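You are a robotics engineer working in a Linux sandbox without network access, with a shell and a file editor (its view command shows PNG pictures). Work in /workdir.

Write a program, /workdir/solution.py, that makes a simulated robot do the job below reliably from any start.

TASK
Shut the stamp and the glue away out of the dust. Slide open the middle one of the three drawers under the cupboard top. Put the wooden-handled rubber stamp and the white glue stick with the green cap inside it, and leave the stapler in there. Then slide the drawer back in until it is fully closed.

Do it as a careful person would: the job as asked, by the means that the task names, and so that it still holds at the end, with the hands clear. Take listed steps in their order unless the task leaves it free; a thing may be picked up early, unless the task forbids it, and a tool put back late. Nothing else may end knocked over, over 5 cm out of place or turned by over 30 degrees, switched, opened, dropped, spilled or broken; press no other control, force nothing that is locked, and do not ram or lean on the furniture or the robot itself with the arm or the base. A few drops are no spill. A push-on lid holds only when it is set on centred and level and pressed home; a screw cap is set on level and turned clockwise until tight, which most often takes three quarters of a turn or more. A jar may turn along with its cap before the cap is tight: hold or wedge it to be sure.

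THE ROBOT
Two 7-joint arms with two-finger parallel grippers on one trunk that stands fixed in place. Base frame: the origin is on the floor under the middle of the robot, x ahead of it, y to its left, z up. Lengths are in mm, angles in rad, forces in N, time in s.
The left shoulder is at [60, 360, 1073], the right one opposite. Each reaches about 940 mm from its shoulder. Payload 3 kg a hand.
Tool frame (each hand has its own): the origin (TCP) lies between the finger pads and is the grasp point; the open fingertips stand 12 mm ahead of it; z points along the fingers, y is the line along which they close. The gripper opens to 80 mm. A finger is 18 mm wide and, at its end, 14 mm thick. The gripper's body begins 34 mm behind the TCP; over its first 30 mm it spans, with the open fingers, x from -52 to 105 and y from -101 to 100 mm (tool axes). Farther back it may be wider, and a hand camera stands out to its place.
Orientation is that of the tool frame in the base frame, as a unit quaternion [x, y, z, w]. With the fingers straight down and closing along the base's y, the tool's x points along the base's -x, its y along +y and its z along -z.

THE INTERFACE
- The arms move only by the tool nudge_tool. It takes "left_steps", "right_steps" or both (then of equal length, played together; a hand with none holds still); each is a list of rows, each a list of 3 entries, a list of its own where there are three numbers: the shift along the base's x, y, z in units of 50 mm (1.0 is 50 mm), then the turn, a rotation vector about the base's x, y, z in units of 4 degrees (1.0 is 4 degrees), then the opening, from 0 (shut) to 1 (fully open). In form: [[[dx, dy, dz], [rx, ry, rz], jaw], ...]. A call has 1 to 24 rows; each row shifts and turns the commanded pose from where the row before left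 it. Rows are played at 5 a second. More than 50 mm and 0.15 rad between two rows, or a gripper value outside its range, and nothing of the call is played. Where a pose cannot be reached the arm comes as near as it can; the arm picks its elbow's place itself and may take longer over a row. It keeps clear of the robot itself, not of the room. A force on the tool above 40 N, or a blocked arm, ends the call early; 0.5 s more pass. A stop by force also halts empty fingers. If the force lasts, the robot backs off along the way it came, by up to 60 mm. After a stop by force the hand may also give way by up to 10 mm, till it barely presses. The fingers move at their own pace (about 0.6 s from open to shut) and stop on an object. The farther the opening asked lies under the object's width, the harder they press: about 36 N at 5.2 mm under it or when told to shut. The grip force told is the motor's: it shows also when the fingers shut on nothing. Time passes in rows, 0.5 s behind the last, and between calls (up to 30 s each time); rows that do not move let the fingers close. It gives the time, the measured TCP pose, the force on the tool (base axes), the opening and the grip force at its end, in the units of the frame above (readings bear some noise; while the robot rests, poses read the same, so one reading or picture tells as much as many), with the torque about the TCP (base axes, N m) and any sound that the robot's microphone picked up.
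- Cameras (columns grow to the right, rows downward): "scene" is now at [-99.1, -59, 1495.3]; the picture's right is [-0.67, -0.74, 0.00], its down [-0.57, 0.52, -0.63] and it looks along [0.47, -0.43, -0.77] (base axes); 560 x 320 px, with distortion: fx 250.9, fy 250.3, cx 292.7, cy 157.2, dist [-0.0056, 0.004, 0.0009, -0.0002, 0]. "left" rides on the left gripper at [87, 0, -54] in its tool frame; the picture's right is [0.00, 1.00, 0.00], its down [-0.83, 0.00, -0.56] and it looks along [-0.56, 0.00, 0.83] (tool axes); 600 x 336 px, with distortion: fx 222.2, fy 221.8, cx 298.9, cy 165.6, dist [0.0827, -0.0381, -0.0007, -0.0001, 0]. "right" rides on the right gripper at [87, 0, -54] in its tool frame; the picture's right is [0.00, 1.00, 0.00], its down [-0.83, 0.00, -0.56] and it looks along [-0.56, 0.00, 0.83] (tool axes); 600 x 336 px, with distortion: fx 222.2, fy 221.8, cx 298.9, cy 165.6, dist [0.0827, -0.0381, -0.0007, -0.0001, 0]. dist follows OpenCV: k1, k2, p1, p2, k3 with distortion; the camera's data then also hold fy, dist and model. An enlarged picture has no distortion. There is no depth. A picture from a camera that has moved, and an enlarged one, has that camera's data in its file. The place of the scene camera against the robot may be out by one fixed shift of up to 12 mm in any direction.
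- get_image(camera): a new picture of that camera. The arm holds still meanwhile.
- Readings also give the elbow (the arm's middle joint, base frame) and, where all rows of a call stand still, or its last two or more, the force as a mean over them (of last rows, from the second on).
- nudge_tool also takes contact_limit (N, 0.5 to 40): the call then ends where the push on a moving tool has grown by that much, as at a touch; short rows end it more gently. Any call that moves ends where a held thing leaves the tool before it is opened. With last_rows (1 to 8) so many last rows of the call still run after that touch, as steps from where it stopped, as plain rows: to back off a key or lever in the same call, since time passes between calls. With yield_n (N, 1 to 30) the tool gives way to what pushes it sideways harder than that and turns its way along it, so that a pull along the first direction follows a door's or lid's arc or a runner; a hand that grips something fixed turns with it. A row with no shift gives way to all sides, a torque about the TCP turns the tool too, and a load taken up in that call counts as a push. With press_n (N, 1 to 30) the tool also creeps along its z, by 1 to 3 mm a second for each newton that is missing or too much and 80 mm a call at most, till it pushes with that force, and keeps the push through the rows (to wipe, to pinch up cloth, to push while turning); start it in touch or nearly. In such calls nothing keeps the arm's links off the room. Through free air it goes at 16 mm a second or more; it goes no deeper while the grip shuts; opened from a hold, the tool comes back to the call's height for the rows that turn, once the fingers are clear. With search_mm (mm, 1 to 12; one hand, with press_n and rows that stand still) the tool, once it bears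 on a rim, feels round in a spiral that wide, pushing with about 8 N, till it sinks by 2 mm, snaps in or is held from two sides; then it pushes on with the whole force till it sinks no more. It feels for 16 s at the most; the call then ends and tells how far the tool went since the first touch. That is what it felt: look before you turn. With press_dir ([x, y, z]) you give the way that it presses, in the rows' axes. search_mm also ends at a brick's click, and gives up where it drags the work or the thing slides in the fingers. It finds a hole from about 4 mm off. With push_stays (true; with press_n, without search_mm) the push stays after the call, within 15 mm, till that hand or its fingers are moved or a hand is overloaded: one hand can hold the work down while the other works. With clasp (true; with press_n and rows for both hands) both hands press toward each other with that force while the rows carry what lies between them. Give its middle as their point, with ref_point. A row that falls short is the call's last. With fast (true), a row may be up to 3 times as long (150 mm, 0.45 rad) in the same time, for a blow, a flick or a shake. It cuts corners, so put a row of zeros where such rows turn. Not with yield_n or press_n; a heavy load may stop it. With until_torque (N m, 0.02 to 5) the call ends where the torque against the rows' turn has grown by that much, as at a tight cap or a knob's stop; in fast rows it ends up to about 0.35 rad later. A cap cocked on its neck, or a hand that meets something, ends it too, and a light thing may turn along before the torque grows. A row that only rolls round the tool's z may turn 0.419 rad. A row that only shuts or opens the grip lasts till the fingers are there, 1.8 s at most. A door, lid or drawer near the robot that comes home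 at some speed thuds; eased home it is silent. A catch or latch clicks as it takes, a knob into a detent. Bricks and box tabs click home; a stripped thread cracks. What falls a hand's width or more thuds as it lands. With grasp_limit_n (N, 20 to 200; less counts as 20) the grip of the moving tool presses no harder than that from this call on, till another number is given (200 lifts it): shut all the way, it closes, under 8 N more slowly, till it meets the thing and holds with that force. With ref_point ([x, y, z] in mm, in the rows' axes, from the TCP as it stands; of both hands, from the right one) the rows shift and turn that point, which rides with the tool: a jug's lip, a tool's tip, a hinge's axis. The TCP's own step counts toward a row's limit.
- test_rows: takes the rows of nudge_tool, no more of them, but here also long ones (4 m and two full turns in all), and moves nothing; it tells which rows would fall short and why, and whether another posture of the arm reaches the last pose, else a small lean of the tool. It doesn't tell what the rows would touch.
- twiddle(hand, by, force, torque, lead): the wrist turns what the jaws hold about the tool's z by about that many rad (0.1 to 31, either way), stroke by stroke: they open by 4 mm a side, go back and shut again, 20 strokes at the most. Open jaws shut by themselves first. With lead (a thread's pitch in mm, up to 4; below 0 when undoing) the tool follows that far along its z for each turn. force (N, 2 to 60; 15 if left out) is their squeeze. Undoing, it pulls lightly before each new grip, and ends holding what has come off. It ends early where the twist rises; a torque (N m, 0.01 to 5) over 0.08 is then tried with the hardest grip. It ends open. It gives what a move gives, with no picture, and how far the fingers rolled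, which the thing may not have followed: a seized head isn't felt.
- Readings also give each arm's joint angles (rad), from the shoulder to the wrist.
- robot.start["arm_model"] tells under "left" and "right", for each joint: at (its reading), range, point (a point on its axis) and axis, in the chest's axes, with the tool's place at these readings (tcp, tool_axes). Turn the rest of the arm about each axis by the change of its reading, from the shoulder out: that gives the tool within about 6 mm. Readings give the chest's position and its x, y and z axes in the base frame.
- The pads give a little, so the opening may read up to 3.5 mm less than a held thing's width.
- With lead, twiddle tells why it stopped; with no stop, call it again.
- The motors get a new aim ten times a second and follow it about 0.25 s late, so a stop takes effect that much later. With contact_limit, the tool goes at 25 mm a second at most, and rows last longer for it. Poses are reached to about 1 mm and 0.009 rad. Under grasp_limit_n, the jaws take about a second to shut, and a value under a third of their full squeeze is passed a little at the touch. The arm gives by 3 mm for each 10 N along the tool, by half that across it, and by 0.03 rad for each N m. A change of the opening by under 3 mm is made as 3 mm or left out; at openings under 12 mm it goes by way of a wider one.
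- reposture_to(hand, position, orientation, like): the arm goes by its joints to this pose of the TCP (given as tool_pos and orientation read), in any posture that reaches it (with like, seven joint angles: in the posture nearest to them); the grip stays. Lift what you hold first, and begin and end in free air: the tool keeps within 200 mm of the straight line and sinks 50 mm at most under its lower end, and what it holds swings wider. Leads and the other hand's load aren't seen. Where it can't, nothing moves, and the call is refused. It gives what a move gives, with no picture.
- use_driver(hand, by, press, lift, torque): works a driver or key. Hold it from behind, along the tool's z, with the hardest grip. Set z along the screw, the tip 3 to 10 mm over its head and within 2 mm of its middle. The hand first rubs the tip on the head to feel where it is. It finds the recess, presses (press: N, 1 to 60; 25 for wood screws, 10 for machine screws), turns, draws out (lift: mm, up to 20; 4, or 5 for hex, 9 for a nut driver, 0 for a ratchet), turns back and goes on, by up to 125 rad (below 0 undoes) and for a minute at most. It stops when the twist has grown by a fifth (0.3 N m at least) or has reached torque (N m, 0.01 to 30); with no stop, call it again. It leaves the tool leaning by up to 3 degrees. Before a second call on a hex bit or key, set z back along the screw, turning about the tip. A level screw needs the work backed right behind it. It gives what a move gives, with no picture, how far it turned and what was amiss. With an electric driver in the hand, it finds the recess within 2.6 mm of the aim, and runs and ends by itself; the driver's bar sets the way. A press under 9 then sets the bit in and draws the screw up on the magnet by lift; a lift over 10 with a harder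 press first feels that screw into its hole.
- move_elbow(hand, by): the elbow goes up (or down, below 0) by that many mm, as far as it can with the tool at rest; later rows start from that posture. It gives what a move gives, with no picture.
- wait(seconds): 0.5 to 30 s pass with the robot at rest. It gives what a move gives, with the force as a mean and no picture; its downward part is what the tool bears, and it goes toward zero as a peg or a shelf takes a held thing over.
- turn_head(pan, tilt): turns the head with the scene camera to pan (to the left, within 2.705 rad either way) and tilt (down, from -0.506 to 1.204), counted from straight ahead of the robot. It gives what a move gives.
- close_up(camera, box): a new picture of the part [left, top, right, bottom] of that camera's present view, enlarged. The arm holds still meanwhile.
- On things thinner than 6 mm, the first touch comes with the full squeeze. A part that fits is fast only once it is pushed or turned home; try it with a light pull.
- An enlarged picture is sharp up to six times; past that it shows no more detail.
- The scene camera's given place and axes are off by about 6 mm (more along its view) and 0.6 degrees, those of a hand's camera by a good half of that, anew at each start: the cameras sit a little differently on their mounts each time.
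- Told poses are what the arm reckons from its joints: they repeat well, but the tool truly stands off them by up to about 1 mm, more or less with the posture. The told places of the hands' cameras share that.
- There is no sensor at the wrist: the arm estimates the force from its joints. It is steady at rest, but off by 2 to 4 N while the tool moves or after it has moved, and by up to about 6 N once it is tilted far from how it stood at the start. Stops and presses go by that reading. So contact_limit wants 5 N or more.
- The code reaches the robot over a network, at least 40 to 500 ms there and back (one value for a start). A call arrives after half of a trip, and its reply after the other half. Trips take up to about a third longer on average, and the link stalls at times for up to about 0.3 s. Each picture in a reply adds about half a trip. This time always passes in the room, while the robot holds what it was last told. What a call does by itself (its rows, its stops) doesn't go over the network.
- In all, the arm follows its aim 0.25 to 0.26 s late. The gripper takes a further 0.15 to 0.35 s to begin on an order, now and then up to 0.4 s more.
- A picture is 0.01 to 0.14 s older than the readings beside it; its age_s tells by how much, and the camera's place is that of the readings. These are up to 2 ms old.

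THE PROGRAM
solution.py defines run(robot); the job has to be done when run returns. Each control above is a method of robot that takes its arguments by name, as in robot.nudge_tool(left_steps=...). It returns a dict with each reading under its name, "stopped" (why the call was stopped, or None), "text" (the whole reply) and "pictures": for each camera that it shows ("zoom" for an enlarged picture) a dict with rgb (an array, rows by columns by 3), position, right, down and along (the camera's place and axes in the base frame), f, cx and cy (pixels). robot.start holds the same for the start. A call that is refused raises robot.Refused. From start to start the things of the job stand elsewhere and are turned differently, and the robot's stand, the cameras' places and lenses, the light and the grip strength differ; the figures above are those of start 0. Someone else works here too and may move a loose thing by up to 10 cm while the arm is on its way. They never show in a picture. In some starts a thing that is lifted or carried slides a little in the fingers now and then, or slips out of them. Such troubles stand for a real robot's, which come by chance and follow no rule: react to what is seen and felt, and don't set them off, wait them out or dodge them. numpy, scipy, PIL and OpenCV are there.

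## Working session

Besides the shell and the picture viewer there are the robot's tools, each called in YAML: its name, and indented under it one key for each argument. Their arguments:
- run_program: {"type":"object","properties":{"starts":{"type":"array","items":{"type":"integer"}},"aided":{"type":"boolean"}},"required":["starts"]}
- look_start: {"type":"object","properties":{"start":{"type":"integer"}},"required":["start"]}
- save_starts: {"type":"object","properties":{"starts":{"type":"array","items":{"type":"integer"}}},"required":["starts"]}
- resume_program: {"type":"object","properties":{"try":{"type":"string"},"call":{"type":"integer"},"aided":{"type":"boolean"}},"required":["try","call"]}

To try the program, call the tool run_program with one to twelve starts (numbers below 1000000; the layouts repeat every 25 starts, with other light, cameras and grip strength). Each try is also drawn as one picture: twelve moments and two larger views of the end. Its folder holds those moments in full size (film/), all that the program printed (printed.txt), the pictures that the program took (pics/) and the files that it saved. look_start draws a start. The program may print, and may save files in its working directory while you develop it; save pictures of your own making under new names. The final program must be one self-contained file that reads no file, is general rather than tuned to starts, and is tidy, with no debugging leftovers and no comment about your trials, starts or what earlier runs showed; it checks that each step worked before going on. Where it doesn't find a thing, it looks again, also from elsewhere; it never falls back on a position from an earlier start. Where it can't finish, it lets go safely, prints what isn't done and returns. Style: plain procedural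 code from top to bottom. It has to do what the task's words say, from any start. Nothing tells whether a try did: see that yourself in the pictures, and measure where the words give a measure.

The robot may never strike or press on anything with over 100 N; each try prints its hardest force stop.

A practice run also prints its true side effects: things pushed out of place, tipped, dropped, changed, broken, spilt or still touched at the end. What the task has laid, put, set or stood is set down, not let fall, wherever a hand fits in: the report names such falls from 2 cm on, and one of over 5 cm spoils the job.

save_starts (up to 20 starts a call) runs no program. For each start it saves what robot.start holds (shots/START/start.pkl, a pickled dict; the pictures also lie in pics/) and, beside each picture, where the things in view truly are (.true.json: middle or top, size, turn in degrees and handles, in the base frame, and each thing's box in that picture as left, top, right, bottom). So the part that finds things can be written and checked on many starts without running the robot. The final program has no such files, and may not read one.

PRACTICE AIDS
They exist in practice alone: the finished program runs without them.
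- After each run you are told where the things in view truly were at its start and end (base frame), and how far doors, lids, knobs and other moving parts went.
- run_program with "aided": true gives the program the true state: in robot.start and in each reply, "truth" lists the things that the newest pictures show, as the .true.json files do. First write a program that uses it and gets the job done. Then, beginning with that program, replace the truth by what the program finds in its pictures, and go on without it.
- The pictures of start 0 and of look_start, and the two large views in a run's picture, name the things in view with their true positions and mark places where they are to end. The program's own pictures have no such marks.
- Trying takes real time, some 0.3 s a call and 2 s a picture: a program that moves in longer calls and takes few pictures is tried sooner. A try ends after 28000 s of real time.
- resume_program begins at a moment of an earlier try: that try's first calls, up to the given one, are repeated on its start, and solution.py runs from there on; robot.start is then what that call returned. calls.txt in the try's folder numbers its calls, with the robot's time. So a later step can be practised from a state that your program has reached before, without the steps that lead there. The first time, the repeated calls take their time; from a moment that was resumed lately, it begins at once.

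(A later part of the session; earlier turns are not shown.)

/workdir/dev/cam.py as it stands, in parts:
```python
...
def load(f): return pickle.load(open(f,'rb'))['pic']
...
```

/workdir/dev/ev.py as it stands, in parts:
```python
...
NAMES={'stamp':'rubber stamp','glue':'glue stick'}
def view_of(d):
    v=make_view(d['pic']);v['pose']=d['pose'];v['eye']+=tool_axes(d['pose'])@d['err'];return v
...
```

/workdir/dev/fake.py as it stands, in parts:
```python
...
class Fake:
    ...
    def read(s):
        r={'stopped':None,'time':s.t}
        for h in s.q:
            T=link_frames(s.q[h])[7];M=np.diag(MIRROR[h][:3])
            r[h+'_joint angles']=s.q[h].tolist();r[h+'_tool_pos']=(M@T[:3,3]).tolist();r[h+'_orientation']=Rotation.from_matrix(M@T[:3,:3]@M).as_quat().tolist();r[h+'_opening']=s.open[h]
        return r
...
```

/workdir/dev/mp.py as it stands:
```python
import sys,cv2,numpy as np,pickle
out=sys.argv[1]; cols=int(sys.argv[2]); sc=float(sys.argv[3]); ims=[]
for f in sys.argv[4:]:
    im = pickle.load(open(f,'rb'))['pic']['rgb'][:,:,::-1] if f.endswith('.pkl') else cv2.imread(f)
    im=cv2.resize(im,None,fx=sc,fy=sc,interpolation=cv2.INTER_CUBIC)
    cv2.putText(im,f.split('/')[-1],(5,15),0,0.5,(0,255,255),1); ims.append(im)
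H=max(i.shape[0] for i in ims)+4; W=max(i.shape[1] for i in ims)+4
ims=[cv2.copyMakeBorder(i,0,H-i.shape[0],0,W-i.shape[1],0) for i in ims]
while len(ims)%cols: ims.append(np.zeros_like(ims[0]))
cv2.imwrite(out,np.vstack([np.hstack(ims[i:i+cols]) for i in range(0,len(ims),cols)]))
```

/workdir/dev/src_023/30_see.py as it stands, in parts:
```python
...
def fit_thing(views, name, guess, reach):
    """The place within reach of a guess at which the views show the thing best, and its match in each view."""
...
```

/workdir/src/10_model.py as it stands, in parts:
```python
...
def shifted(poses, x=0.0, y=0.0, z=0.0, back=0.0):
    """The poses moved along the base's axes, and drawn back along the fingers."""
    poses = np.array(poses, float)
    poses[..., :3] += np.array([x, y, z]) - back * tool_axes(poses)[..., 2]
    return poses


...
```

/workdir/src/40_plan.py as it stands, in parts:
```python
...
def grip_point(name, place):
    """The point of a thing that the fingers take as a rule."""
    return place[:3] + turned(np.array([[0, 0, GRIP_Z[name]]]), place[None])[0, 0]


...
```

run_program:
  starts: [56,100,65,68,69,76,77,78,79,80]
  aided: true

```text
start 56: the program ran to its end; ended at 454 s after 204 calls; force stops 0; side effects: none; picture: runs/027_start56/film.png
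truly, at the start (base frame, mm): middle cupboard drawer middle [711.0, -145.0, 685.0], slid to 0.0 (shut 0.0, open 290.0); rubber stamp middle [731.0, -192.0, 839.0], turned -98.0 degrees; glue stick middle [630.0, 36.0, 848.0], turned -140.0 degrees; parcel scale tare button middle [604.0, 97.0, 819.0], slid to -0.0 (shut 0.0, open 2.0); tape dispenser middle [640.0, -170.0, 836.0], turned -90.0 degrees; parcel scale middle [690.0, 152.0, 809.0], turned -90.0 degrees
truly, at the end (base frame, mm): middle cupboard drawer middle [711.0, -145.0, 685.0], slid to 0.0 (shut 0.0, open 290.0); rubber stamp middle [704.0, -86.0, 688.0], turned -135.0 degrees; glue stick middle [706.0, -202.0, 697.0], turned -141.0 degrees; tape dispenser middle [640.0, -170.0, 836.0], turned -90.0 degrees; parcel scale tare button middle [604.0, 97.0, 819.0], slid to -0.0 (shut 0.0, open 2.0)
truly, parts that move: middle cupboard drawer slides from 0 (shut) to 290 (open) mm: 0 at the start, 0 to 277.5 on the way, 0 at the end; parcel scale tare button slides from 0 (shut) to 2 (open) mm: -0 at the start, -0 to -0 on the way, -0 at the end; left cupboard drawer slides from 0 (shut) to 290 (open) mm: 0 at the start, 0 to 0 on the way, 0 at the end; right cupboard drawer slides from 0 (shut) to 290 (open) mm: 0 at the start, 0 to 0 on the way, 0 at the end; left cupboard door turns from 0 (shut) to 90 (open) degrees: 0 at the start, 0 to 0 on the way, 0 at the end; right cupboard door turns from 0 (shut) to 90 (open) degrees: 0 at the start, 0 to 0 on the way, 0 at the end; stapler arm turns from 0 (shut) to 9 (open) degrees: -0 at the start, -0 to -0 on the way, -0 at the end; desk lamp switch slides from 0 (shut) to 2 (open) mm: -0 at the start, -0 to -0 on the way, -0 at the end
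G   STOP 121.8 ['drive', 'rise', 'lift'] [630.7, 35.4, 918.0] stopped in row 4 (right hand): the held thing left the tool; the commanded pose is now the measured one
G in-0; S   STOP 230.0 ['drive', 'rise', 'lift'] [731.4, -191.9, 903.1] stopped in row 4 (right hand): the held thing left the tool; the commanded pose is now the measured one
S rest+3; S in-0; shut True 0.3 t 450

start 100: the program ran to its end; ended at 306 s after 128 calls; force stops 0; side effects: none; picture: runs/027_start100/film.png
truly, at the start (base frame, mm): middle cupboard drawer middle [711.0, -295.0, 685.0], slid to 0.0 (shut 0.0, open 290.0); rubber stamp middle [881.0, -250.0, 839.0], turned 127.0 degrees; glue stick middle [771.0, -355.0, 848.0], turned -155.0 degrees; parcel scale tare button middle [604.0, -174.0, 819.0], slid to -0.0 (shut 0.0, open 2.0); parcel scale middle [690.0, -119.0, 809.0], turned -90.0 degrees; tape dispenser middle [640.0, -320.0, 836.0], turned -90.0 degrees; desk lamp middle [781.0, -550.0, 1028.0], turned -90.0 degrees
truly, at the end (base frame, mm): middle cupboard drawer middle [711.0, -295.0, 685.0], slid to 0.0 (shut 0.0, open 290.0); rubber stamp middle [701.0, -237.0, 688.0], turned -142.0 degrees; glue stick middle [705.0, -354.0, 697.0], turned -155.0 degrees; parcel scale tare button middle [604.0, -174.0, 819.0], slid to -0.0 (shut 0.0, open 2.0); tape dispenser middle [640.0, -320.0, 836.0], turned -90.0 degrees; parcel scale middle [690.0, -119.0, 809.0], turned -90.0 degrees
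truly, parts that move: middle cupboard drawer slides from 0 (shut) to 290 (open) mm: 0 at the start, 0 to 278.7 on the way, 0 at the end; parcel scale tare button slides from 0 (shut) to 2 (open) mm: -0 at the start, -0 to -0 on the way, -0 at the end; right cupboard drawer slides from 0 (shut) to 290 (open) mm: 0 at the start, 0 to 0 on the way, 0 at the end; left cupboard drawer slides from 0 (shut) to 290 (open) mm: 0 at the start, 0 to 0 on the way, 0 at the end; left cupboard door turns from 0 (shut) to 90 (open) degrees: 0 at the start, 0 to 0 on the way, 0 at the end; right cupboard door turns from 0 (shut) to 90 (open) degrees: 0 at the start, 0 to 0 on the way, 0 at the end; stapler arm turns from 0 (shut) to 9 (open) degrees: -0 at the start, -0 to -0 on the way, -0 at the end; desk lamp switch slides from 0 (shut) to 2 (open) mm: -0 at the start, -0 to -0 on the way, -0 at the end
G in-1; S in-2; shut True 0.4 t 303

start 65: the program ran to its end; ended at 243 s after 100 calls; force stops 0; side effects: none; picture: runs/027_start65/film.png
truly, at the start (base frame, mm): middle cupboard drawer middle [861.0, -245.0, 685.0], slid to 0.0 (shut 0.0, open 290.0); rubber stamp middle [902.0, -256.0, 839.0], turned -72.0 degrees; glue stick middle [768.0, -153.0, 848.0], turned -109.0 degrees; parcel scale tare button middle [754.0, -12.0, 819.0], slid to -0.0 (shut 0.0, open 2.0); parcel scale middle [840.0, 43.0, 809.0], turned -90.0 degrees; tape dispenser middle [790.0, -270.0, 836.0], turned -90.0 degrees; left cupboard drawer middle [859.0, -11.0, 685.0], slid to 0.0 (shut 0.0, open 290.0)
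truly, at the end (base frame, mm): middle cupboard drawer middle [861.0, -245.0, 685.0], slid to -0.0 (shut 0.0, open 290.0); rubber stamp middle [853.0, -303.0, 688.0], turned -147.0 degrees; glue stick middle [853.0, -186.0, 697.0], turned -124.0 degrees; tape dispenser middle [790.0, -270.0, 836.0], turned -90.0 degrees; parcel scale tare button middle [754.0, -12.0, 819.0], slid to -0.0 (shut 0.0, open 2.0)
truly, parts that move: middle cupboard drawer slides from 0 (shut) to 290 (open) mm: 0 at the start, 0 to 276.1 on the way, -0 at the end; parcel scale tare button slides from 0 (shut) to 2 (open) mm: -0 at the start, -0 to -0 on the way, -0 at the end; left cupboard drawer slides from 0 (shut) to 290 (open) mm: 0 at the start, 0 to 0 on the way, 0 at the end; right cupboard drawer slides from 0 (shut) to 290 (open) mm: 0 at the start, 0 to 0 on the way, 0 at the end; left cupboard door turns from 0 (shut) to 90 (open) degrees: 0 at the start, 0 to 0 on the way, 0 at the end; right cupboard door turns from 0 (shut) to 90 (open) degrees: 0 at the start, 0 to 0 on the way, 0 at the end; stapler arm turns from 0 (shut) to 9 (open) degrees: -0 at the start, -0 to -0 on the way, -0 at the end; desk lamp switch slides from 0 (shut) to 2 (open) mm: -0 at the start, -0 to -0 on the way, -0 at the end
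G in-0; S in-0; shut True 0.5 t 237

start 68: the program ran to its end; ended at 302 s after 131 calls; force stops 0; side effects: none; picture: runs/027_start68/film.png
truly, at the start (base frame, mm): middle cupboard drawer middle [761.0, -195.0, 685.0], slid to 0.0 (shut 0.0, open 290.0); rubber stamp middle [865.0, -109.0, 839.0], turned -93.0 degrees; glue stick middle [771.0, -228.0, 848.0], turned 78.0 degrees; parcel scale tare button middle [695.0, -25.0, 819.0], slid to -0.0 (shut 0.0, open 2.0); tape dispenser middle [690.0, -220.0, 836.0], turned -90.0 degrees
truly, at the end (base frame, mm): middle cupboard drawer middle [761.0, -195.0, 685.0], slid to 0.1 (shut 0.0, open 290.0); rubber stamp middle [768.0, -135.0, 688.0], turned 26.0 degrees; tape dispenser middle [690.0, -220.0, 836.0], turned -90.0 degrees; parcel scale tare button middle [695.0, -25.0, 819.0], slid to -0.0 (shut 0.0, open 2.0)
truly, parts that move: middle cupboard drawer slides from 0 (shut) to 290 (open) mm: 0 at the start, 0 to 277.9 on the way, 0.1 at the end; parcel scale tare button slides from 0 (shut) to 2 (open) mm: -0 at the start, -0 to -0 on the way, -0 at the end; left cupboard drawer slides from 0 (shut) to 290 (open) mm: 0 at the start, 0 to 0 on the way, 0 at the end; right cupboard drawer slides from 0 (shut) to 290 (open) mm: 0 at the start, 0 to 0 on the way, 0 at the end; left cupboard door turns from 0 (shut) to 90 (open) degrees: 0 at the start, 0 to 0 on the way, 0 at the end; right cupboard door turns from 0 (shut) to 90 (open) degrees: 0 at the start, 0 to 0 on the way, 0 at the end; stapler arm turns from 0 (shut) to 9 (open) degrees: -0 at the start, -0 to -0 on the way, -0 at the end; desk lamp switch slides from 0 (shut) to 2 (open) mm: -0 at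 the start, -0 to -0 on the way, -0 at the end
G in+0; S in-0; shut True 0.3 t 299

start 69: the program ran to its end; ended at 295 s after 129 calls; force stops 0; side effects: none; picture: runs/027_start69/film.png
truly, at the start (base frame, mm): middle cupboard drawer middle [711.0, -145.0, 685.0], slid to 0.0 (shut 0.0, open 290.0); rubber stamp middle [797.0, -161.0, 839.0], turned -92.0 degrees; glue stick middle [745.0, -101.0, 848.0], turned 65.0 degrees; parcel scale tare button middle [639.0, 25.0, 819.0], slid to -0.0 (shut 0.0, open 2.0); desk lamp middle [781.0, -400.0, 1028.0], turned -90.0 degrees; tape dispenser middle [640.0, -170.0, 836.0], turned -90.0 degrees; parcel scale middle [725.0, 80.0, 809.0], turned -90.0 degrees; desk lamp switch middle [853.0, -447.0, 822.0], slid to -0.0 (shut 0.0, open 2.0); right cupboard drawer middle [709.0, -379.0, 685.0], slid to 0.0 (shut 0.0, open 290.0)
truly, at the end (base frame, mm): middle cupboard drawer middle [711.0, -145.0, 685.0], slid to -0.0 (shut 0.0, open 290.0); glue stick middle [705.0, -204.0, 697.0], turned 19.0 degrees; tape dispenser middle [640.0, -170.0, 836.0], turned -90.0 degrees; parcel scale tare button middle [639.0, 25.0, 819.0], slid to -0.0 (shut 0.0, open 2.0)
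truly, parts that move: middle cupboard drawer slides from 0 (shut) to 290 (open) mm: 0 at the start, 0 to 280.1 on the way, -0 at the end; parcel scale tare button slides from 0 (shut) to 2 (open) mm: -0 at the start, -0 to -0 on the way, -0 at the end; desk lamp switch slides from 0 (shut) to 2 (open) mm: -0 at the start, -0 to -0 on the way, -0 at the end; right cupboard drawer slides from 0 (shut) to 290 (open) mm: 0 at the start, 0 to 0 on the way, 0 at the end; left cupboard drawer slides from 0 (shut) to 290 (open) mm: 0 at the start, 0 to 0 on the way, 0 at the end; left cupboard door turns from 0 (shut) to 90 (open) degrees: 0 at the start, 0 to 0 on the way, 0 at the end; right cupboard door turns from 0 (shut) to 90 (open) degrees: 0 at the start, 0 to 0 on the way, 0 at the end; stapler arm turns from 0 (shut) to 9 (open) degrees: -0 at the start, -0 to -0 on the way, -0 at the end
G in-1; S in-1; shut True 0.3 t 291

start 76: the program ran to its end; ended at 288 s after 126 calls; force stops 0; side effects: none; picture: runs/027_start76/film.png
truly, at the start (base frame, mm): middle cupboard drawer middle [711.0, -295.0, 685.0], slid to 0.0 (shut 0.0, open 290.0); rubber stamp middle [727.0, -386.0, 839.0], turned 16.0 degrees; glue stick middle [848.0, -301.0, 848.0], turned 29.0 degrees; parcel scale tare button middle [604.0, -80.0, 819.0], slid to -0.0 (shut 0.0, open 2.0); parcel scale middle [690.0, -25.0, 809.0], turned -90.0 degrees; tape dispenser middle [640.0, -320.0, 836.0], turned -90.0 degrees; desk lamp middle [781.0, -550.0, 1028.0], turned -90.0 degrees; left cupboard drawer middle [709.0, -61.0, 685.0], slid to 0.0 (shut 0.0, open 290.0); right cupboard drawer middle [709.0, -529.0, 685.0], slid to 0.0 (shut 0.0, open 290.0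); owl pouch middle [727.0, 236.0, 759.0], its own corners [[614.0, 318.0, 762.0], [609.0, 172.0, 766.0], [649.0, 147.0, 761.0], [914.0, 231.0, 762.0]], 98% lying open
truly, at the end (base frame, mm): middle cupboard drawer middle [711.0, -295.0, 685.0], slid to 0.0 (shut 0.0, open 290.0); rubber stamp middle [707.0, -353.0, 688.0], turned -14.0 degrees; parcel scale tare button middle [604.0, -80.0, 819.0], slid to -0.0 (shut 0.0, open 2.0); tape dispenser middle [640.0, -320.0, 836.0], turned -90.0 degrees; parcel scale middle [690.0, -25.0, 809.0], turned -90.0 degrees
truly, parts that move: middle cupboard drawer slides from 0 (shut) to 290 (open) mm: 0 at the start, 0 to 278.2 on the way, 0 at the end; parcel scale tare button slides from 0 (shut) to 2 (open) mm: -0 at the start, -0 to -0 on the way, -0 at the end; left cupboard drawer slides from 0 (shut) to 290 (open) mm: 0 at the start, 0 to 0 on the way, 0 at the end; right cupboard drawer slides from 0 (shut) to 290 (open) mm: 0 at the start, 0 to 0 on the way, 0 at the end; left cupboard door turns from 0 (shut) to 90 (open) degrees: 0 at the start, 0 to 0 on the way, 0 at the end; right cupboard door turns from 0 (shut) to 90 (open) degrees: 0 at the start, 0 to 0 on the way, 0 at the end; stapler arm turns from 0 (shut) to 9 (open) degrees: -0 at the start, -0 to -0 on the way, -0 at the end; desk lamp switch slides from 0 (shut) to 2 (open) mm: -0 at the start, -0 to -0 on the way, -0 at the end
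S in-0; G in-1;   SOUND 268.2 ['drive', 'slide_by_handle', 'shut_drawer'] ['heard: thud']
shut True 0.5 t 284

start 77: the program ran to its end; ended at 367 s after 155 calls; force stops 0; side effects: none; picture: runs/027_start77/film.png
truly, at the start (base frame, mm): middle cupboard drawer middle [761.0, -245.0, 685.0], slid to 0.0 (shut 0.0, open 290.0); rubber stamp middle [930.0, -108.0, 839.0], turned -148.0 degrees; glue stick middle [881.0, -237.0, 848.0], turned -34.0 degrees; parcel scale tare button middle [621.0, -75.0, 819.0], slid to -0.0 (shut 0.0, open 2.0); parcel scale middle [707.0, -20.0, 809.0], turned -90.0 degrees; tape dispenser middle [690.0, -270.0, 836.0], turned -90.0 degrees
truly, at the end (base frame, mm): middle cupboard drawer middle [761.0, -245.0, 685.0], slid to 0.1 (shut 0.0, open 290.0); rubber stamp middle [752.0, -304.0, 688.0], turned -176.0 degrees; parcel scale tare button middle [621.0, -75.0, 819.0], slid to -0.0 (shut 0.0, open 2.0); tape dispenser middle [690.0, -270.0, 836.0], turned -90.0 degrees; parcel scale middle [707.0, -20.0, 809.0], turned -90.0 degrees
truly, parts that move: middle cupboard drawer slides from 0 (shut) to 290 (open) mm: 0 at the start, 0 to 276.6 on the way, 0.1 at the end; parcel scale tare button slides from 0 (shut) to 2 (open) mm: -0 at the start, -0 to -0 on the way, -0 at the end; right cupboard drawer slides from 0 (shut) to 290 (open) mm: 0 at the start, 0 to 0 on the way, 0 at the end; left cupboard drawer slides from 0 (shut) to 290 (open) mm: 0 at the start, 0 to 0 on the way, 0 at the end; left cupboard door turns from 0 (shut) to 90 (open) degrees: 0 at the start, 0 to 0 on the way, 0 at the end; right cupboard door turns from 0 (shut) to 90 (open) degrees: 0 at the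 start, 0 to 0 on the way, 0 at the end; stapler arm turns from 0 (shut) to 9 (open) degrees: -0 at the start, -0 to -0 on the way, -0 at the end; desk lamp switch slides from 0 (shut) to 2 (open) mm: -0 at the start, -0 to -0 on the way, -0 at the end
G in-0; S rest+11; S in-1;   SOUND 346.9 ['drive', 'slide_by_handle', 'shut_drawer'] ['heard: thud']
shut True 0.6 t 363

start 78: the program ran to its end; ended at 364 s after 169 calls; force stops 0; side effects: none; picture: runs/027_start78/film.png
truly, at the start (base frame, mm): middle cupboard drawer middle [811.0, -295.0, 685.0], slid to 0.0 (shut 0.0, open 290.0); rubber stamp middle [911.0, -343.0, 839.0], turned -132.0 degrees; glue stick middle [836.0, -320.0, 848.0], turned -141.0 degrees; parcel scale tare button middle [704.0, -192.0, 819.0], slid to -0.0 (shut 0.0, open 2.0); parcel scale middle [790.0, -137.0, 809.0], turned -90.0 degrees; tape dispenser middle [740.0, -320.0, 836.0], turned -90.0 degrees
truly, at the end (base frame, mm): middle cupboard drawer middle [811.0, -295.0, 685.0], slid to 0.1 (shut 0.0, open 290.0); rubber stamp middle [805.0, -355.0, 688.0], turned -177.0 degrees; glue stick middle [806.0, -237.0, 697.0], turned 149.0 degrees; parcel scale tare button middle [704.0, -192.0, 819.0], slid to -0.0 (shut 0.0, open 2.0); tape dispenser middle [740.0, -320.0, 836.0], turned -90.0 degrees; parcel scale middle [790.0, -137.0, 809.0], turned -90.0 degrees
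truly, parts that move: middle cupboard drawer slides from 0 (shut) to 290 (open) mm: 0 at the start, 0 to 278.4 on the way, 0.1 at the end; parcel scale tare button slides from 0 (shut) to 2 (open) mm: -0 at the start, -0 to -0 on the way, -0 at the end; right cupboard drawer slides from 0 (shut) to 290 (open) mm: 0 at the start, 0 to 0 on the way, 0 at the end; left cupboard drawer slides from 0 (shut) to 290 (open) mm: 0 at the start, 0 to 0 on the way, 0 at the end; left cupboard door turns from 0 (shut) to 90 (open) degrees: 0 at the start, 0 to 0 on the way, 0 at the end; right cupboard door turns from 0 (shut) to 90 (open) degrees: 0 at the start, 0 to 0 on the way, 0 at the end; stapler arm turns from 0 (shut) to 9 (open) degrees: -0 at the start, -0 to -0 on the way, -0 at the end; desk lamp switch slides from 0 (shut) to 2 (open) mm: -0 at the start, -0 to -0 on the way, -0 at the end
G   STOP 115.3 ['drive', 'rise', 'lift'] [835.0, -320.0, 946.1] stopped in row 6 (right hand): the held thing left the tool; the commanded pose is now the measured one
  VETO 151 glue err [-0.7  0.5  0.5] -30 tilt 0
nopick glue G in-0; S in+0; shut True 0.6 t 361

start 79: the program ran to its end; ended at 282 s after 127 calls; force stops 0; side effects: none; picture: runs/027_start79/film.png
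truly, at the start (base frame, mm): middle cupboard drawer middle [711.0, -195.0, 685.0], slid to 0.0 (shut 0.0, open 290.0); rubber stamp middle [703.0, -46.0, 839.0], turned -134.0 degrees; glue stick middle [775.0, -23.0, 848.0], turned 41.0 degrees; tape dispenser middle [640.0, -220.0, 836.0], turned -90.0 degrees; parcel scale tare button middle [604.0, 54.0, 819.0], slid to -0.0 (shut 0.0, open 2.0); parcel scale middle [690.0, 109.0, 809.0], turned -90.0 degrees; desk lamp middle [781.0, -450.0, 1028.0], turned -90.0 degrees; right cupboard drawer middle [709.0, -429.0, 685.0], slid to 0.0 (shut 0.0, open 290.0)
truly, at the end (base frame, mm): middle cupboard drawer middle [711.0, -195.0, 685.0], slid to 0.1 (shut 0.0, open 290.0); rubber stamp middle [705.0, -255.0, 688.0], turned 167.0 degrees; glue stick middle [704.0, -136.0, 697.0], turned 40.0 degrees; tape dispenser middle [640.0, -220.0, 836.0], turned -90.0 degrees; parcel scale tare button middle [604.0, 54.0, 819.0], slid to -0.0 (shut 0.0, open 2.0)
truly, parts that move: middle cupboard drawer slides from 0 (shut) to 290 (open) mm: 0 at the start, 0 to 276.2 on the way, 0.1 at the end; parcel scale tare button slides from 0 (shut) to 2 (open) mm: -0 at the start, -0 to -0 on the way, -0 at the end; right cupboard drawer slides from 0 (shut) to 290 (open) mm: 0 at the start, 0 to 0 on the way, 0 at the end; left cupboard drawer slides from 0 (shut) to 290 (open) mm: 0 at the start, 0 to 0 on the way, 0 at the end; left cupboard door turns from 0 (shut) to 90 (open) degrees: 0 at the start, 0 to 0 on the way, 0 at the end; right cupboard door turns from 0 (shut) to 90 (open) degrees: 0 at the start, 0 to 0 on the way, 0 at the end; stapler arm turns from 0 (shut) to 9 (open) degrees: -0 at the start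, -0 to -0 on the way, -0 at the end; desk lamp switch slides from 0 (shut) to 2 (open) mm: -0 at the start, -0 to -0 on the way, -0 at the end
S in+0; G in-1; shut True 0.4 t 279

start 80: the program ran to its end; ended at 298 s after 127 calls; force stops 0; side effects: none; picture: runs/027_start80/film.png
truly, at the start (base frame, mm): middle cupboard drawer middle [711.0, -195.0, 685.0], slid to 0.0 (shut 0.0, open 290.0); rubber stamp middle [749.0, -270.0, 839.0], turned -131.0 degrees; glue stick middle [854.0, -295.0, 848.0], turned -102.0 degrees; parcel scale tare button middle [645.0, -25.0, 819.0], slid to -0.0 (shut 0.0, open 2.0); tape dispenser middle [640.0, -220.0, 836.0], turned -90.0 degrees; parcel scale middle [731.0, 30.0, 809.0], turned -90.0 degrees; desk lamp middle [781.0, -450.0, 1028.0], turned -90.0 degrees; right cupboard drawer middle [709.0, -429.0, 685.0], slid to 0.0 (shut 0.0, open 290.0); desk lamp switch middle [853.0, -497.0, 822.0], slid to -0.0 (shut 0.0, open 2.0)
truly, at the end (base frame, mm): middle cupboard drawer middle [711.0, -195.0, 685.0], slid to 0.0 (shut 0.0, open 290.0); rubber stamp middle [703.0, -255.0, 688.0], turned -176.0 degrees; glue stick middle [704.0, -137.0, 697.0], turned 33.0 degrees; tape dispenser middle [640.0, -220.0, 836.0], turned -90.0 degrees; parcel scale tare button middle [645.0, -25.0, 819.0], slid to -0.0 (shut 0.0, open 2.0)
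truly, parts that move: middle cupboard drawer slides from 0 (shut) to 290 (open) mm: 0 at the start, 0 to 278.8 on the way, 0 at the end; parcel scale tare button slides from 0 (shut) to 2 (open) mm: -0 at the start, -0 to -0 on the way, -0 at the end; right cupboard drawer slides from 0 (shut) to 290 (open) mm: 0 at the start, 0 to 0 on the way, 0 at the end; desk lamp switch slides from 0 (shut) to 2 (open) mm: -0 at the start, -0 to -0 on the way, -0 at the end; left cupboard drawer slides from 0 (shut) to 290 (open) mm: 0 at the start, 0 to 0 on the way, 0 at the end; left cupboard door turns from 0 (shut) to 90 (open) degrees: 0 at the start, 0 to 0 on the way, 0 at the end; right cupboard door turns from 0 (shut) to 90 (open) degrees: 0 at the start, 0 to 0 on the way, 0 at the end; stapler arm turns from 0 (shut) to 9 (open) degrees: -0 at the start, -0 to -0 on the way, -0 at the end
S in-0; G in-0; shut True 0.5 t 293
```

```bash
cd /workdir && grep -v ' mv ' runs/027_start78/log.txt | cut -c1-200 | sed -n 4,26p; cat dev/slips.py; python3 dev/slips.py 027
```

```text
94 search survey stamp [ 911.3 -343.7  800.    48.     0. ] 0.47 0.37 0.64 0.49 err [ 0.3 -0.7  0. ] 0 tilt 0
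94 search survey glue [ 835.3 -320.1  800.     0.     0. ] 0.97 1.00 0.94 0.90 err [-0.7 -0.1  0.5] -39 tilt 0
94 clutter 4 [166.5 153.5 811.  115.   90.   11.    0. ] [116.5 -24.  811.   77.5  35.   11.  -90. ] [369.  271.  811.   57.5  42.5  11.   90. ] [114.  -21.5 837.   75.   32.5  37.  -90. ]
99 plan glue ([835.0, -320.0, 868.0, 30.0, 0.0, 0.0], [528.0, -354.0, 717.0, 90.0, 0.0, 0.0], 4, 76)
105 search still_there stamp [ 910.9 -342.1  800.    49.     0. ] 0.81 err [-0.1  0.9  0. ] 1 tilt 0
105 search still_there glue [ 836.5 -319.7  800.     0.     0. ] 1.06 err [0.5 0.3 0.5] -39 tilt 0
105 still glue True err [-0.3 -0.1  0.5] -39 tilt 0
108 search still_there stamp [ 945.1 -332.3  815.   296.    90. ] 0.46 err [ -0.9  -6.4 -24. ] 68 tilt 0
108 search still_there glue [ 835.7 -320.1  800.     0.     0. ] 1.07 err [-0.3 -0.1  0.5] -39 tilt 0
108 still glue True err [-0.3 -0.1  0.5] -39 tilt 0
114 pick glue True 24.2
133 search survey stamp [ 912.5 -343.7  800.    46.     0. ] 0.49 0.35 0.56 0.50 err [ 1.5 -0.7  0. ] -2 tilt 0
133 search survey glue [ 835.7 -320.9  800.     0.     0. ] 0.95 0.89 0.85 0.90 err [-0.3  0.1  0.5] -30 tilt 0
133 clutter 4 [166.5 153.5 811.  110.   90.   11.    0. ] [114.  -24.  811.   77.5  32.5  11.  -90. ] [369.  273.5 811.   60.   37.5  11.   90. ] [114.  -19.  837.   72.5  32.5  37.   90. ]
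139 plan glue ([836.0, -321.0, 868.0, 150.0, 0.0, 0.0], [528.0, -354.0, 717.0, 90.0, 0.0, 0.0], 4, 76)
147 search still_there stamp [ 907.3 -341.3  800.   228.     0. ] 0.56 err [-3.7  1.7  0. ] 0 tilt 0
147 search still_there glue [ 833.3 -319.3  800.     0.     0. ] 0.78 err [-2.7  1.7  0.5] -30 tilt 0
147 still glue True err [-0.7  0.5  0.5] -30 tilt 0
151 search still_there stamp [ 898.5 -353.3  800.    58.     0. ] 0.29 err [-12.5 -10.3   0. ] 10 tilt 0
151 search still_there glue [ 728.5 -340.5  812.   141.    90. ] 0.74 err [-77.   18.2 -36. ] -69 tilt 0
151 still glue False err [-0.7  0.5  0.5] -30 tilt 0
153 pick glue False 75.9
174 search survey stamp [ 911.3 -344.5  800.    48.     0. ] 0.48 0.38 0.65 0.49 err [ 0.3 -1.5  0. ] 0 tilt 0
import re,glob,sys,numpy as np,ast
for f in sorted(sum([glob.glob(f'/workdir/runs/{a}_start*/log.txt') for a in sys.argv[1:]],[])):
    out=[];prev=None;name=None
    for l in open(f):
        m=re.match(r"(\d+) mv (\[.*?\]) (\[.*?\]) F (\[.*?\]) open (\S+) q \[.*?\] (.*) (\[\(.*\)\])",l)
        if m:
            t=int(m[1]);who=m[2];p=np.array(ast.literal_eval(m[3]));th=ast.literal_eval(m[7]);o=float(m[5])
            if name and len(th)==2:
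                c,tilt=th[name=='glue'];d=np.array(c)-p
                if 'left the tool' in m[6]: out.append(f'OUT@{t-t0}s,z{p[2]:.0f}');name=None
                elif 'set_fingers' in who: name=None
                elif abs(d[2]-d0[2])>2.5 or abs(tilt-tilt0)>4: out.append(f"slid{d[2]-d0[2]:.0f}/tilt{tilt-tilt0}@{t-t0}s o{o}");d0=d;tilt0=tilt
            prev=(t,p,th)
        elif ' pick ' in l and 'True' in l:
            name=l.split()[2];t0,p,th=prev;c,tilt0=th[(name=='glue')*(len(th)-1)];d0=np.array(c)-p;out.append('|'+name[0].upper())
    print(f.split('/')[-2],*out)
027_start100 |G |S
027_start56 |G OUT@2s,z918 |G |S OUT@2s,z903 |S slid-19/tilt-87@7s o30.0 |S
027_start65 |G |S
027_start68 |G |S
027_start69 |G |S
027_start76 |S |G
027_start77 |G |S slid-12/tilt1@1s o30.0 |S
027_start78 |G OUT@1s,z946 |G |S
027_start79 |S |G
027_start80 |S |G
```

View /workdir/runs/027_start56/film.png

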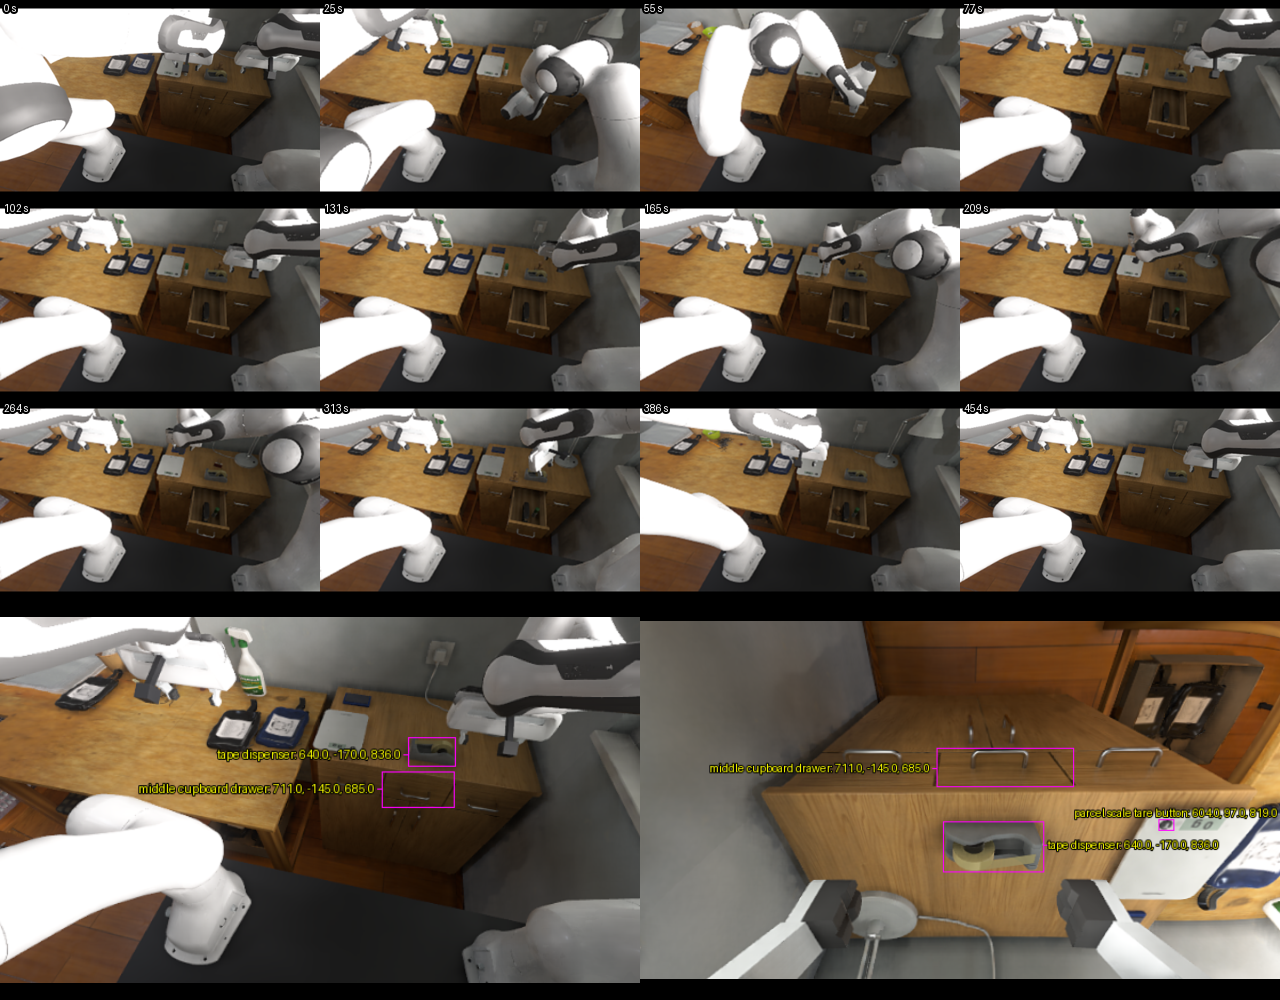

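```bash
cd /workdir && ls runs/027_start78/*still*; python3 dev/mp.py dev/m0.png 2 1.1 runs/027_start78/016_still_there.pkl runs/027_start78/017_still_there.pkl; grep -n "search(" src/*.py dev/hooks.py dev/smoke.py dev/ev*.py | cut -c1-170
```

```text
runs/027_start78/010_still_there.pkl
runs/027_start78/011_still_there.pkl
runs/027_start78/016_still_there.pkl
runs/027_start78/017_still_there.pkl
runs/027_start78/022_still_there.pkl
runs/027_start78/023_still_there.pkl
runs/027_start78/030_still_there.pkl
runs/027_start78/031_still_there.pkl
src/30_see.py:217:def search(views, name, x, y, *heights):
src/35_look.py:72:            place, matches = search(job["views"], name, *top_spans(job), *heights)
src/35_look.py:92:        place, matches = search(views, name, x, y, FLOOR_Z)
src/35_look.py:110:            found, best = search([view], other, *spans, TOP_Z)
dev/hooks.py:44:def search(views,name,x,y,*z):
dev/hooks.py:45:    p,m=_search(views,name,x,y,*z); L(JOB[0],'search',inspect.stack()[1].function,name,p,' '.join(f'{v:.2f}' for v in m),terr(name,p)); return p,m
dev/smoke.py:49:def search(views,n,x,y,z,*more): return W['place'][n].copy(),np.ones(len(views))*(abs(W['place'][n][2]-z)<30)
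dev/ev.py:28:        p,m=search(V[:4],k,*top_spans(ds[0]),TOP_Z);out.append(f"{k[0]} {err(k,p,true_place(ds,k)):.1f} "+'/'.join(f'{v*100:.0f}' for v in sorted(m)[::-1]))
dev/ev.py:32:        a=true_place(ds,k);p,m=search(V,k,x,y,FLOOR_Z)
dev/ev3.py:8:                t=time.time();p,m=search([view_of(d) for d in ds[:4]],k,*top_spans(ds[0]),TOP_Z);print(r.split('/')[-1],k,a['tilt'],p[4],f'err {err(k,p,a):.1
dev/ev4.py:12:                found,best=search([v],other,*spans,TOP_Z)
```

View /workdir/dev/m0.png

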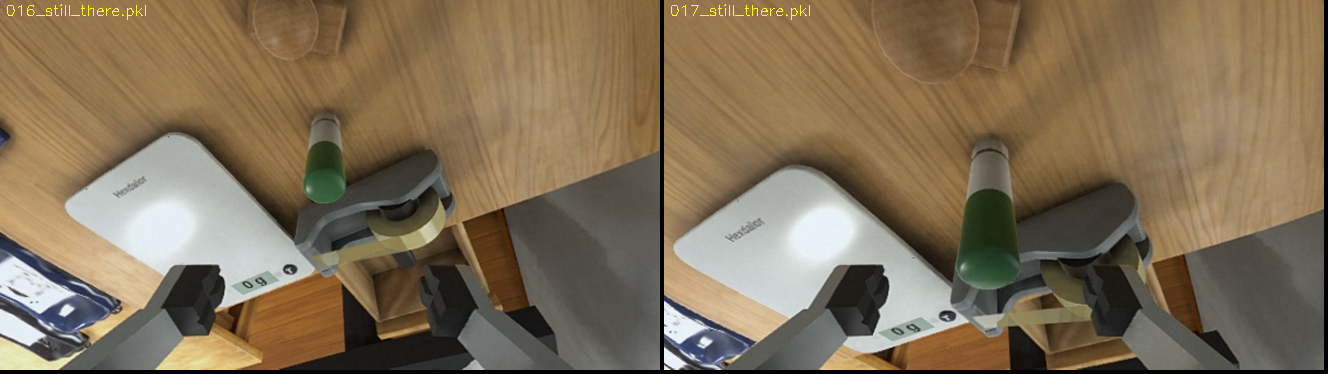

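```bash
cd /workdir && cat > dev/ev5.py <<'E'
exec(open('/workdir/dev/ev.py').read())
rows=[]
for r in sorted(glob.glob('/workdir/runs/02[0-9]*')+glob.glob('/workdir/runs/0[3-9]*')):
    if r.split('/')[-1].startswith('022'): continue
    for f in sorted(glob.glob(r+'/*_still_there.pkl')):
        d=pickle.load(open(f,'rb'))
        name=min(d['place'],key=lambda n:np.linalg.norm(grip_point(n,d['place'][n])-shifted(d['pose'],back=-60)[:3]))
        a=d['truth'].get(NAMES[name])
        if name!='glue' or not a or 'centre' not in a or a['tilt']>3: continue
        v=view_of(d);p,m=fit_thing([v],name,d['place'][name],6)
        e=p[:2]-a['centre'][:2];c,s=np.cos(np.radians(d['pose'][3])),np.sin(np.radians(d['pose'][3]))
        rows.append((d['pose'][3],f.split('runs/')[1][:15],d['pose'][5],e,np.array([c*e[0]+s*e[1],c*e[1]-s*e[0]]),m[0],d['err']))
for r in sorted(rows,key=lambda r:r[0]):
    if r[5]<0.92 or np.linalg.norm(r[3])>1.8 or abs(r[0]-30)>70: print(f'{r[0]:.0f}',r[1],f'tilt {r[2]:.0f}',r[3],r[4],f'{r[5]:.2f}',r[6])
print(len(rows))
E
python3 dev/ev5.py; grep -n " mv " runs/027_start78/log.txt | awk '$1 ~ /:(14[0-9]|15[0-3]) ?$/' | cut -c1-200
```

```text
-90 027_start79/018 tilt -10 [-0.6 -3.4] [ 3.4 -0.6] 0.87 [-2.6 -2.8  0.9]
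-90 027_start79/019 tilt -10 [-0.2 -2.6] [ 2.6 -0.2] 1.03 [-2.6 -2.8  0.9]
-90 021_start54/018 tilt -10 [-0.7 -2.3] [ 2.3 -0.8] 0.86 [-0.2 -2.2 -1.5]
-90 021_start54/019 tilt -10 [-0.7 -1.5] [ 1.5 -0.8] 1.00 [-0.2 -2.2 -1.5]
-75 021_start67/010 tilt 10 [-0.1 -4.1] [ 3.9 -1.2] 1.08 [-2.6 -1.7  3.2]
-75 021_start67/011 tilt 10 [-0.5 -2.5] [ 2.3 -1.1] 0.99 [-2.6 -1.7  3.2]
-75 020_start4/018_ tilt -10 [0.6 1. ] [-0.8  0.8] 0.87 [-0.8 -1.5 -1.7]
-75 020_start4/019_ tilt -10 [0.2 1.8] [-1.7  0.6] 1.05 [-0.8 -1.5 -1.7]
-75 027_start65/009 tilt 0 [ 0.3 -1.3] [ 1.3 -0.1] 0.95 [-6.2 -0.9  0. ]
-75 027_start65/010 tilt 0 [-0.1 -1.3] [ 1.2 -0.5] 1.00 [-6.2 -0.9  0. ]
-75 020_start42/010 tilt 10 [-0.5 -3.3] [ 3.1 -1.3] 1.04 [-5.8  2.2  2.6]
-75 020_start42/011 tilt 10 [-0.5 -2.9] [ 2.7 -1.2] 1.01 [-5.8  2.2  2.6]
-60 027_start80/018 tilt 10 [-1. -1.] [ 0.3 -1.3] 1.02 [-0.8 -2.6 -2.2]
-60 027_start80/019 tilt 10 [-0.6 -1. ] [ 0.5 -1. ] 0.99 [-0.8 -2.6 -2.2]
-45 023_start51/025 tilt 0 [0.4 0.7] [-0.2  0.8] 1.10 [-1.3  0.8  0.2]
-45 023_start51/024 tilt -0 [0.4 0.3] [0.1 0.5] 1.07 [-1.3  0.8  0.2]
-15 023_start53/010 tilt -0 [2.4 2.9] [1.5 3.5] 1.00 [ 0.2  1.5 -2.1]
-15 023_start53/011 tilt -0 [2.4 1.7] [1.9 2.3] 1.01 [ 0.2  1.5 -2.1]
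60 023_start61/010 tilt -10 [-0.7  1.7] [1.2 1.4] 0.91 [-2.4  0.  -0.3]
75 023_start59/018 tilt 10 [-1.  3.] [2.6 1.7] 0.95 [-2.5  2.6  6.5]
75 023_start59/019 tilt 10 [-1.4  2.2] [1.8 1.9] 0.91 [-2.5  2.6  6.5]
75 023_start58/018 tilt 10 [0.5 2.4] [2.5 0.2] 1.00 [-2.6  0.2  1.3]
75 023_start58/019 tilt 10 [1.3 4.4] [ 4.6 -0.1] 0.97 [-2.6  0.2  1.3]
75 021_start59/019 tilt 10 [-1.1  2.3] [1.9 1.6] 0.93 [-2.2  2.6  6.8]
75 021_start59/018 tilt 10 [-1.1  2.7] [2.3 1.7] 0.95 [-2.2  2.6  6.8]
90 027_start56/017 tilt -0 [ 0.8 -1.9] [-1.9 -0.8] 1.05 [-3.2  0.2  7.7]
90 023_start50/011 tilt 0 [-1.1 -2. ] [-2.   1.1] 0.99 [-5.2  0.   1.1]
90 027_start100/01 tilt 0 [-2.   0.2] [0.2 2. ] 1.00 [-3.6 -1.3  2.8]
90 021_start66/010 tilt -0 [-1.5  1.5] [1.5 1.5] 1.07 [-2.   1.3  1.1]
90 021_start66/011 tilt -0 [-1.9  1.1] [1.1 1.9] 1.00 [-2.   1.3  1.1]
105 020_start15/010 tilt -0 [-0.  -0.9] [-0.8  0.3] 1.06 [-4.5 -0.3  3.4]
105 020_start15/009 tilt -0 [-0.  -0.1] [-0.  0.] 1.06 [-4.5 -0.3  3.4]
135 027_start69/010 tilt 0 [-1.8  1.9] [ 2.6 -0. ] 0.90 [-5.5  2.   4.5]
135 027_start69/011 tilt 0 [-3.   2.3] [3.7 0.5] 0.88 [-5.5  2.   4.5]
135 023_start64/024 tilt -10 [-1.2 -1.4] [-0.1  1.9] 0.82 [0.9 1.7 4. ]
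135 023_start64/025 tilt -10 [-0.4 -1.8] [-1.   1.6] 0.72 [0.9 1.7 4. ]
150 020_start44/011 tilt 0 [-1.6 -0.5] [1.2 1.2] 0.84 [-6.2  1.1  2.6]
150 020_start44/010 tilt -0 [-2.4 -0.1] [2.  1.3] 0.88 [-6.2  1.1  2.6]
150 027_start78/016 tilt 0 [-2.7  1.7] [ 3.2 -0.1] 0.78 [-6.8  2.4  7.8]
150 027_start78/017 tilt 0 [-2.7  2.1] [ 3.4 -0.5] 0.63 [-6.8  2.4  7.8]
150 020_start44/016 tilt -0 [-2.4  0.5] [2.4 0.8] 0.82 [-6.2  1.1  2.6]
150 020_start44/017 tilt -0 [-2.   0.5] [2.  0.6] 0.86 [-6.2  1.1  2.6]
165 023_start60/018 tilt -30 [-3.2 -1.5] [2.7 2.3] 0.98 [-4.6  1.5  1.1]
165 023_start60/019 tilt -30 [-2.4 -1.9] [1.8 2.5] 0.78 [-4.6  1.5  1.1]
180 027_start68/010 tilt -0 [-2.8 -2. ] [2.8 2. ] 0.85 [ 0.4 -0.6 -1.7]
180 027_start68/011 tilt -0 [-3.2 -2.4] [3.2 2.4] 0.89 [ 0.4 -0.6 -1.7]
180 023_start57/019 tilt -30 [-1.4  0.9] [ 1.4 -0.9] 0.74 [-4.   0.6 -2. ]
180 023_start57/018 tilt -30 [-1.4  0.5] [ 1.4 -0.5] 0.99 [-4.   0.6 -2. ]
78
75:146 mv ['drive', 'go', 'pick_up'] [818.7, -316.8, 1004.5] F [3.0, -0.6, -0.8] open 75.9 q [0.016, 0.782, 0.068, 1.07, -0.052, 1.295, -2.431] None [([911.0, -343.0, 839.0], 0), ([836.0, -321.0, 848.
76:147 mv ['drive', 'go', 'pick_up'] [834.7, -320.0, 962.9] F [3.1, -0.5, -1.6] open 75.9 q [0.005, 0.892, 0.086, 0.988, -0.072, 1.265, -2.534] None [([911.0, -343.0, 839.0], 0), ([836.0, -321.0, 848.
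80:151 mv ['drive', 'pick_up', 'g'] [834.8, -319.0, 907.1] F [1.8, -0.8, -0.8] open 75.9 q [0.002, 0.939, 0.087, 1.047, -0.08, 1.159, -2.529] None [([911.0, -343.0, 839.0], 0), ([836.0, -321.0, 848.0]
84:153 mv ['drive', 'go', 'pick_up'] [834.7, -320.0, 1001.9] F [0.1, -0.7, -1.4] open 75.9 q [0.0, 0.874, 0.099, 0.918, -0.08, 1.353, -2.532] None [([911.0, -343.0, 839.0], 0), ([836.0, -321.0, 848.0]
```

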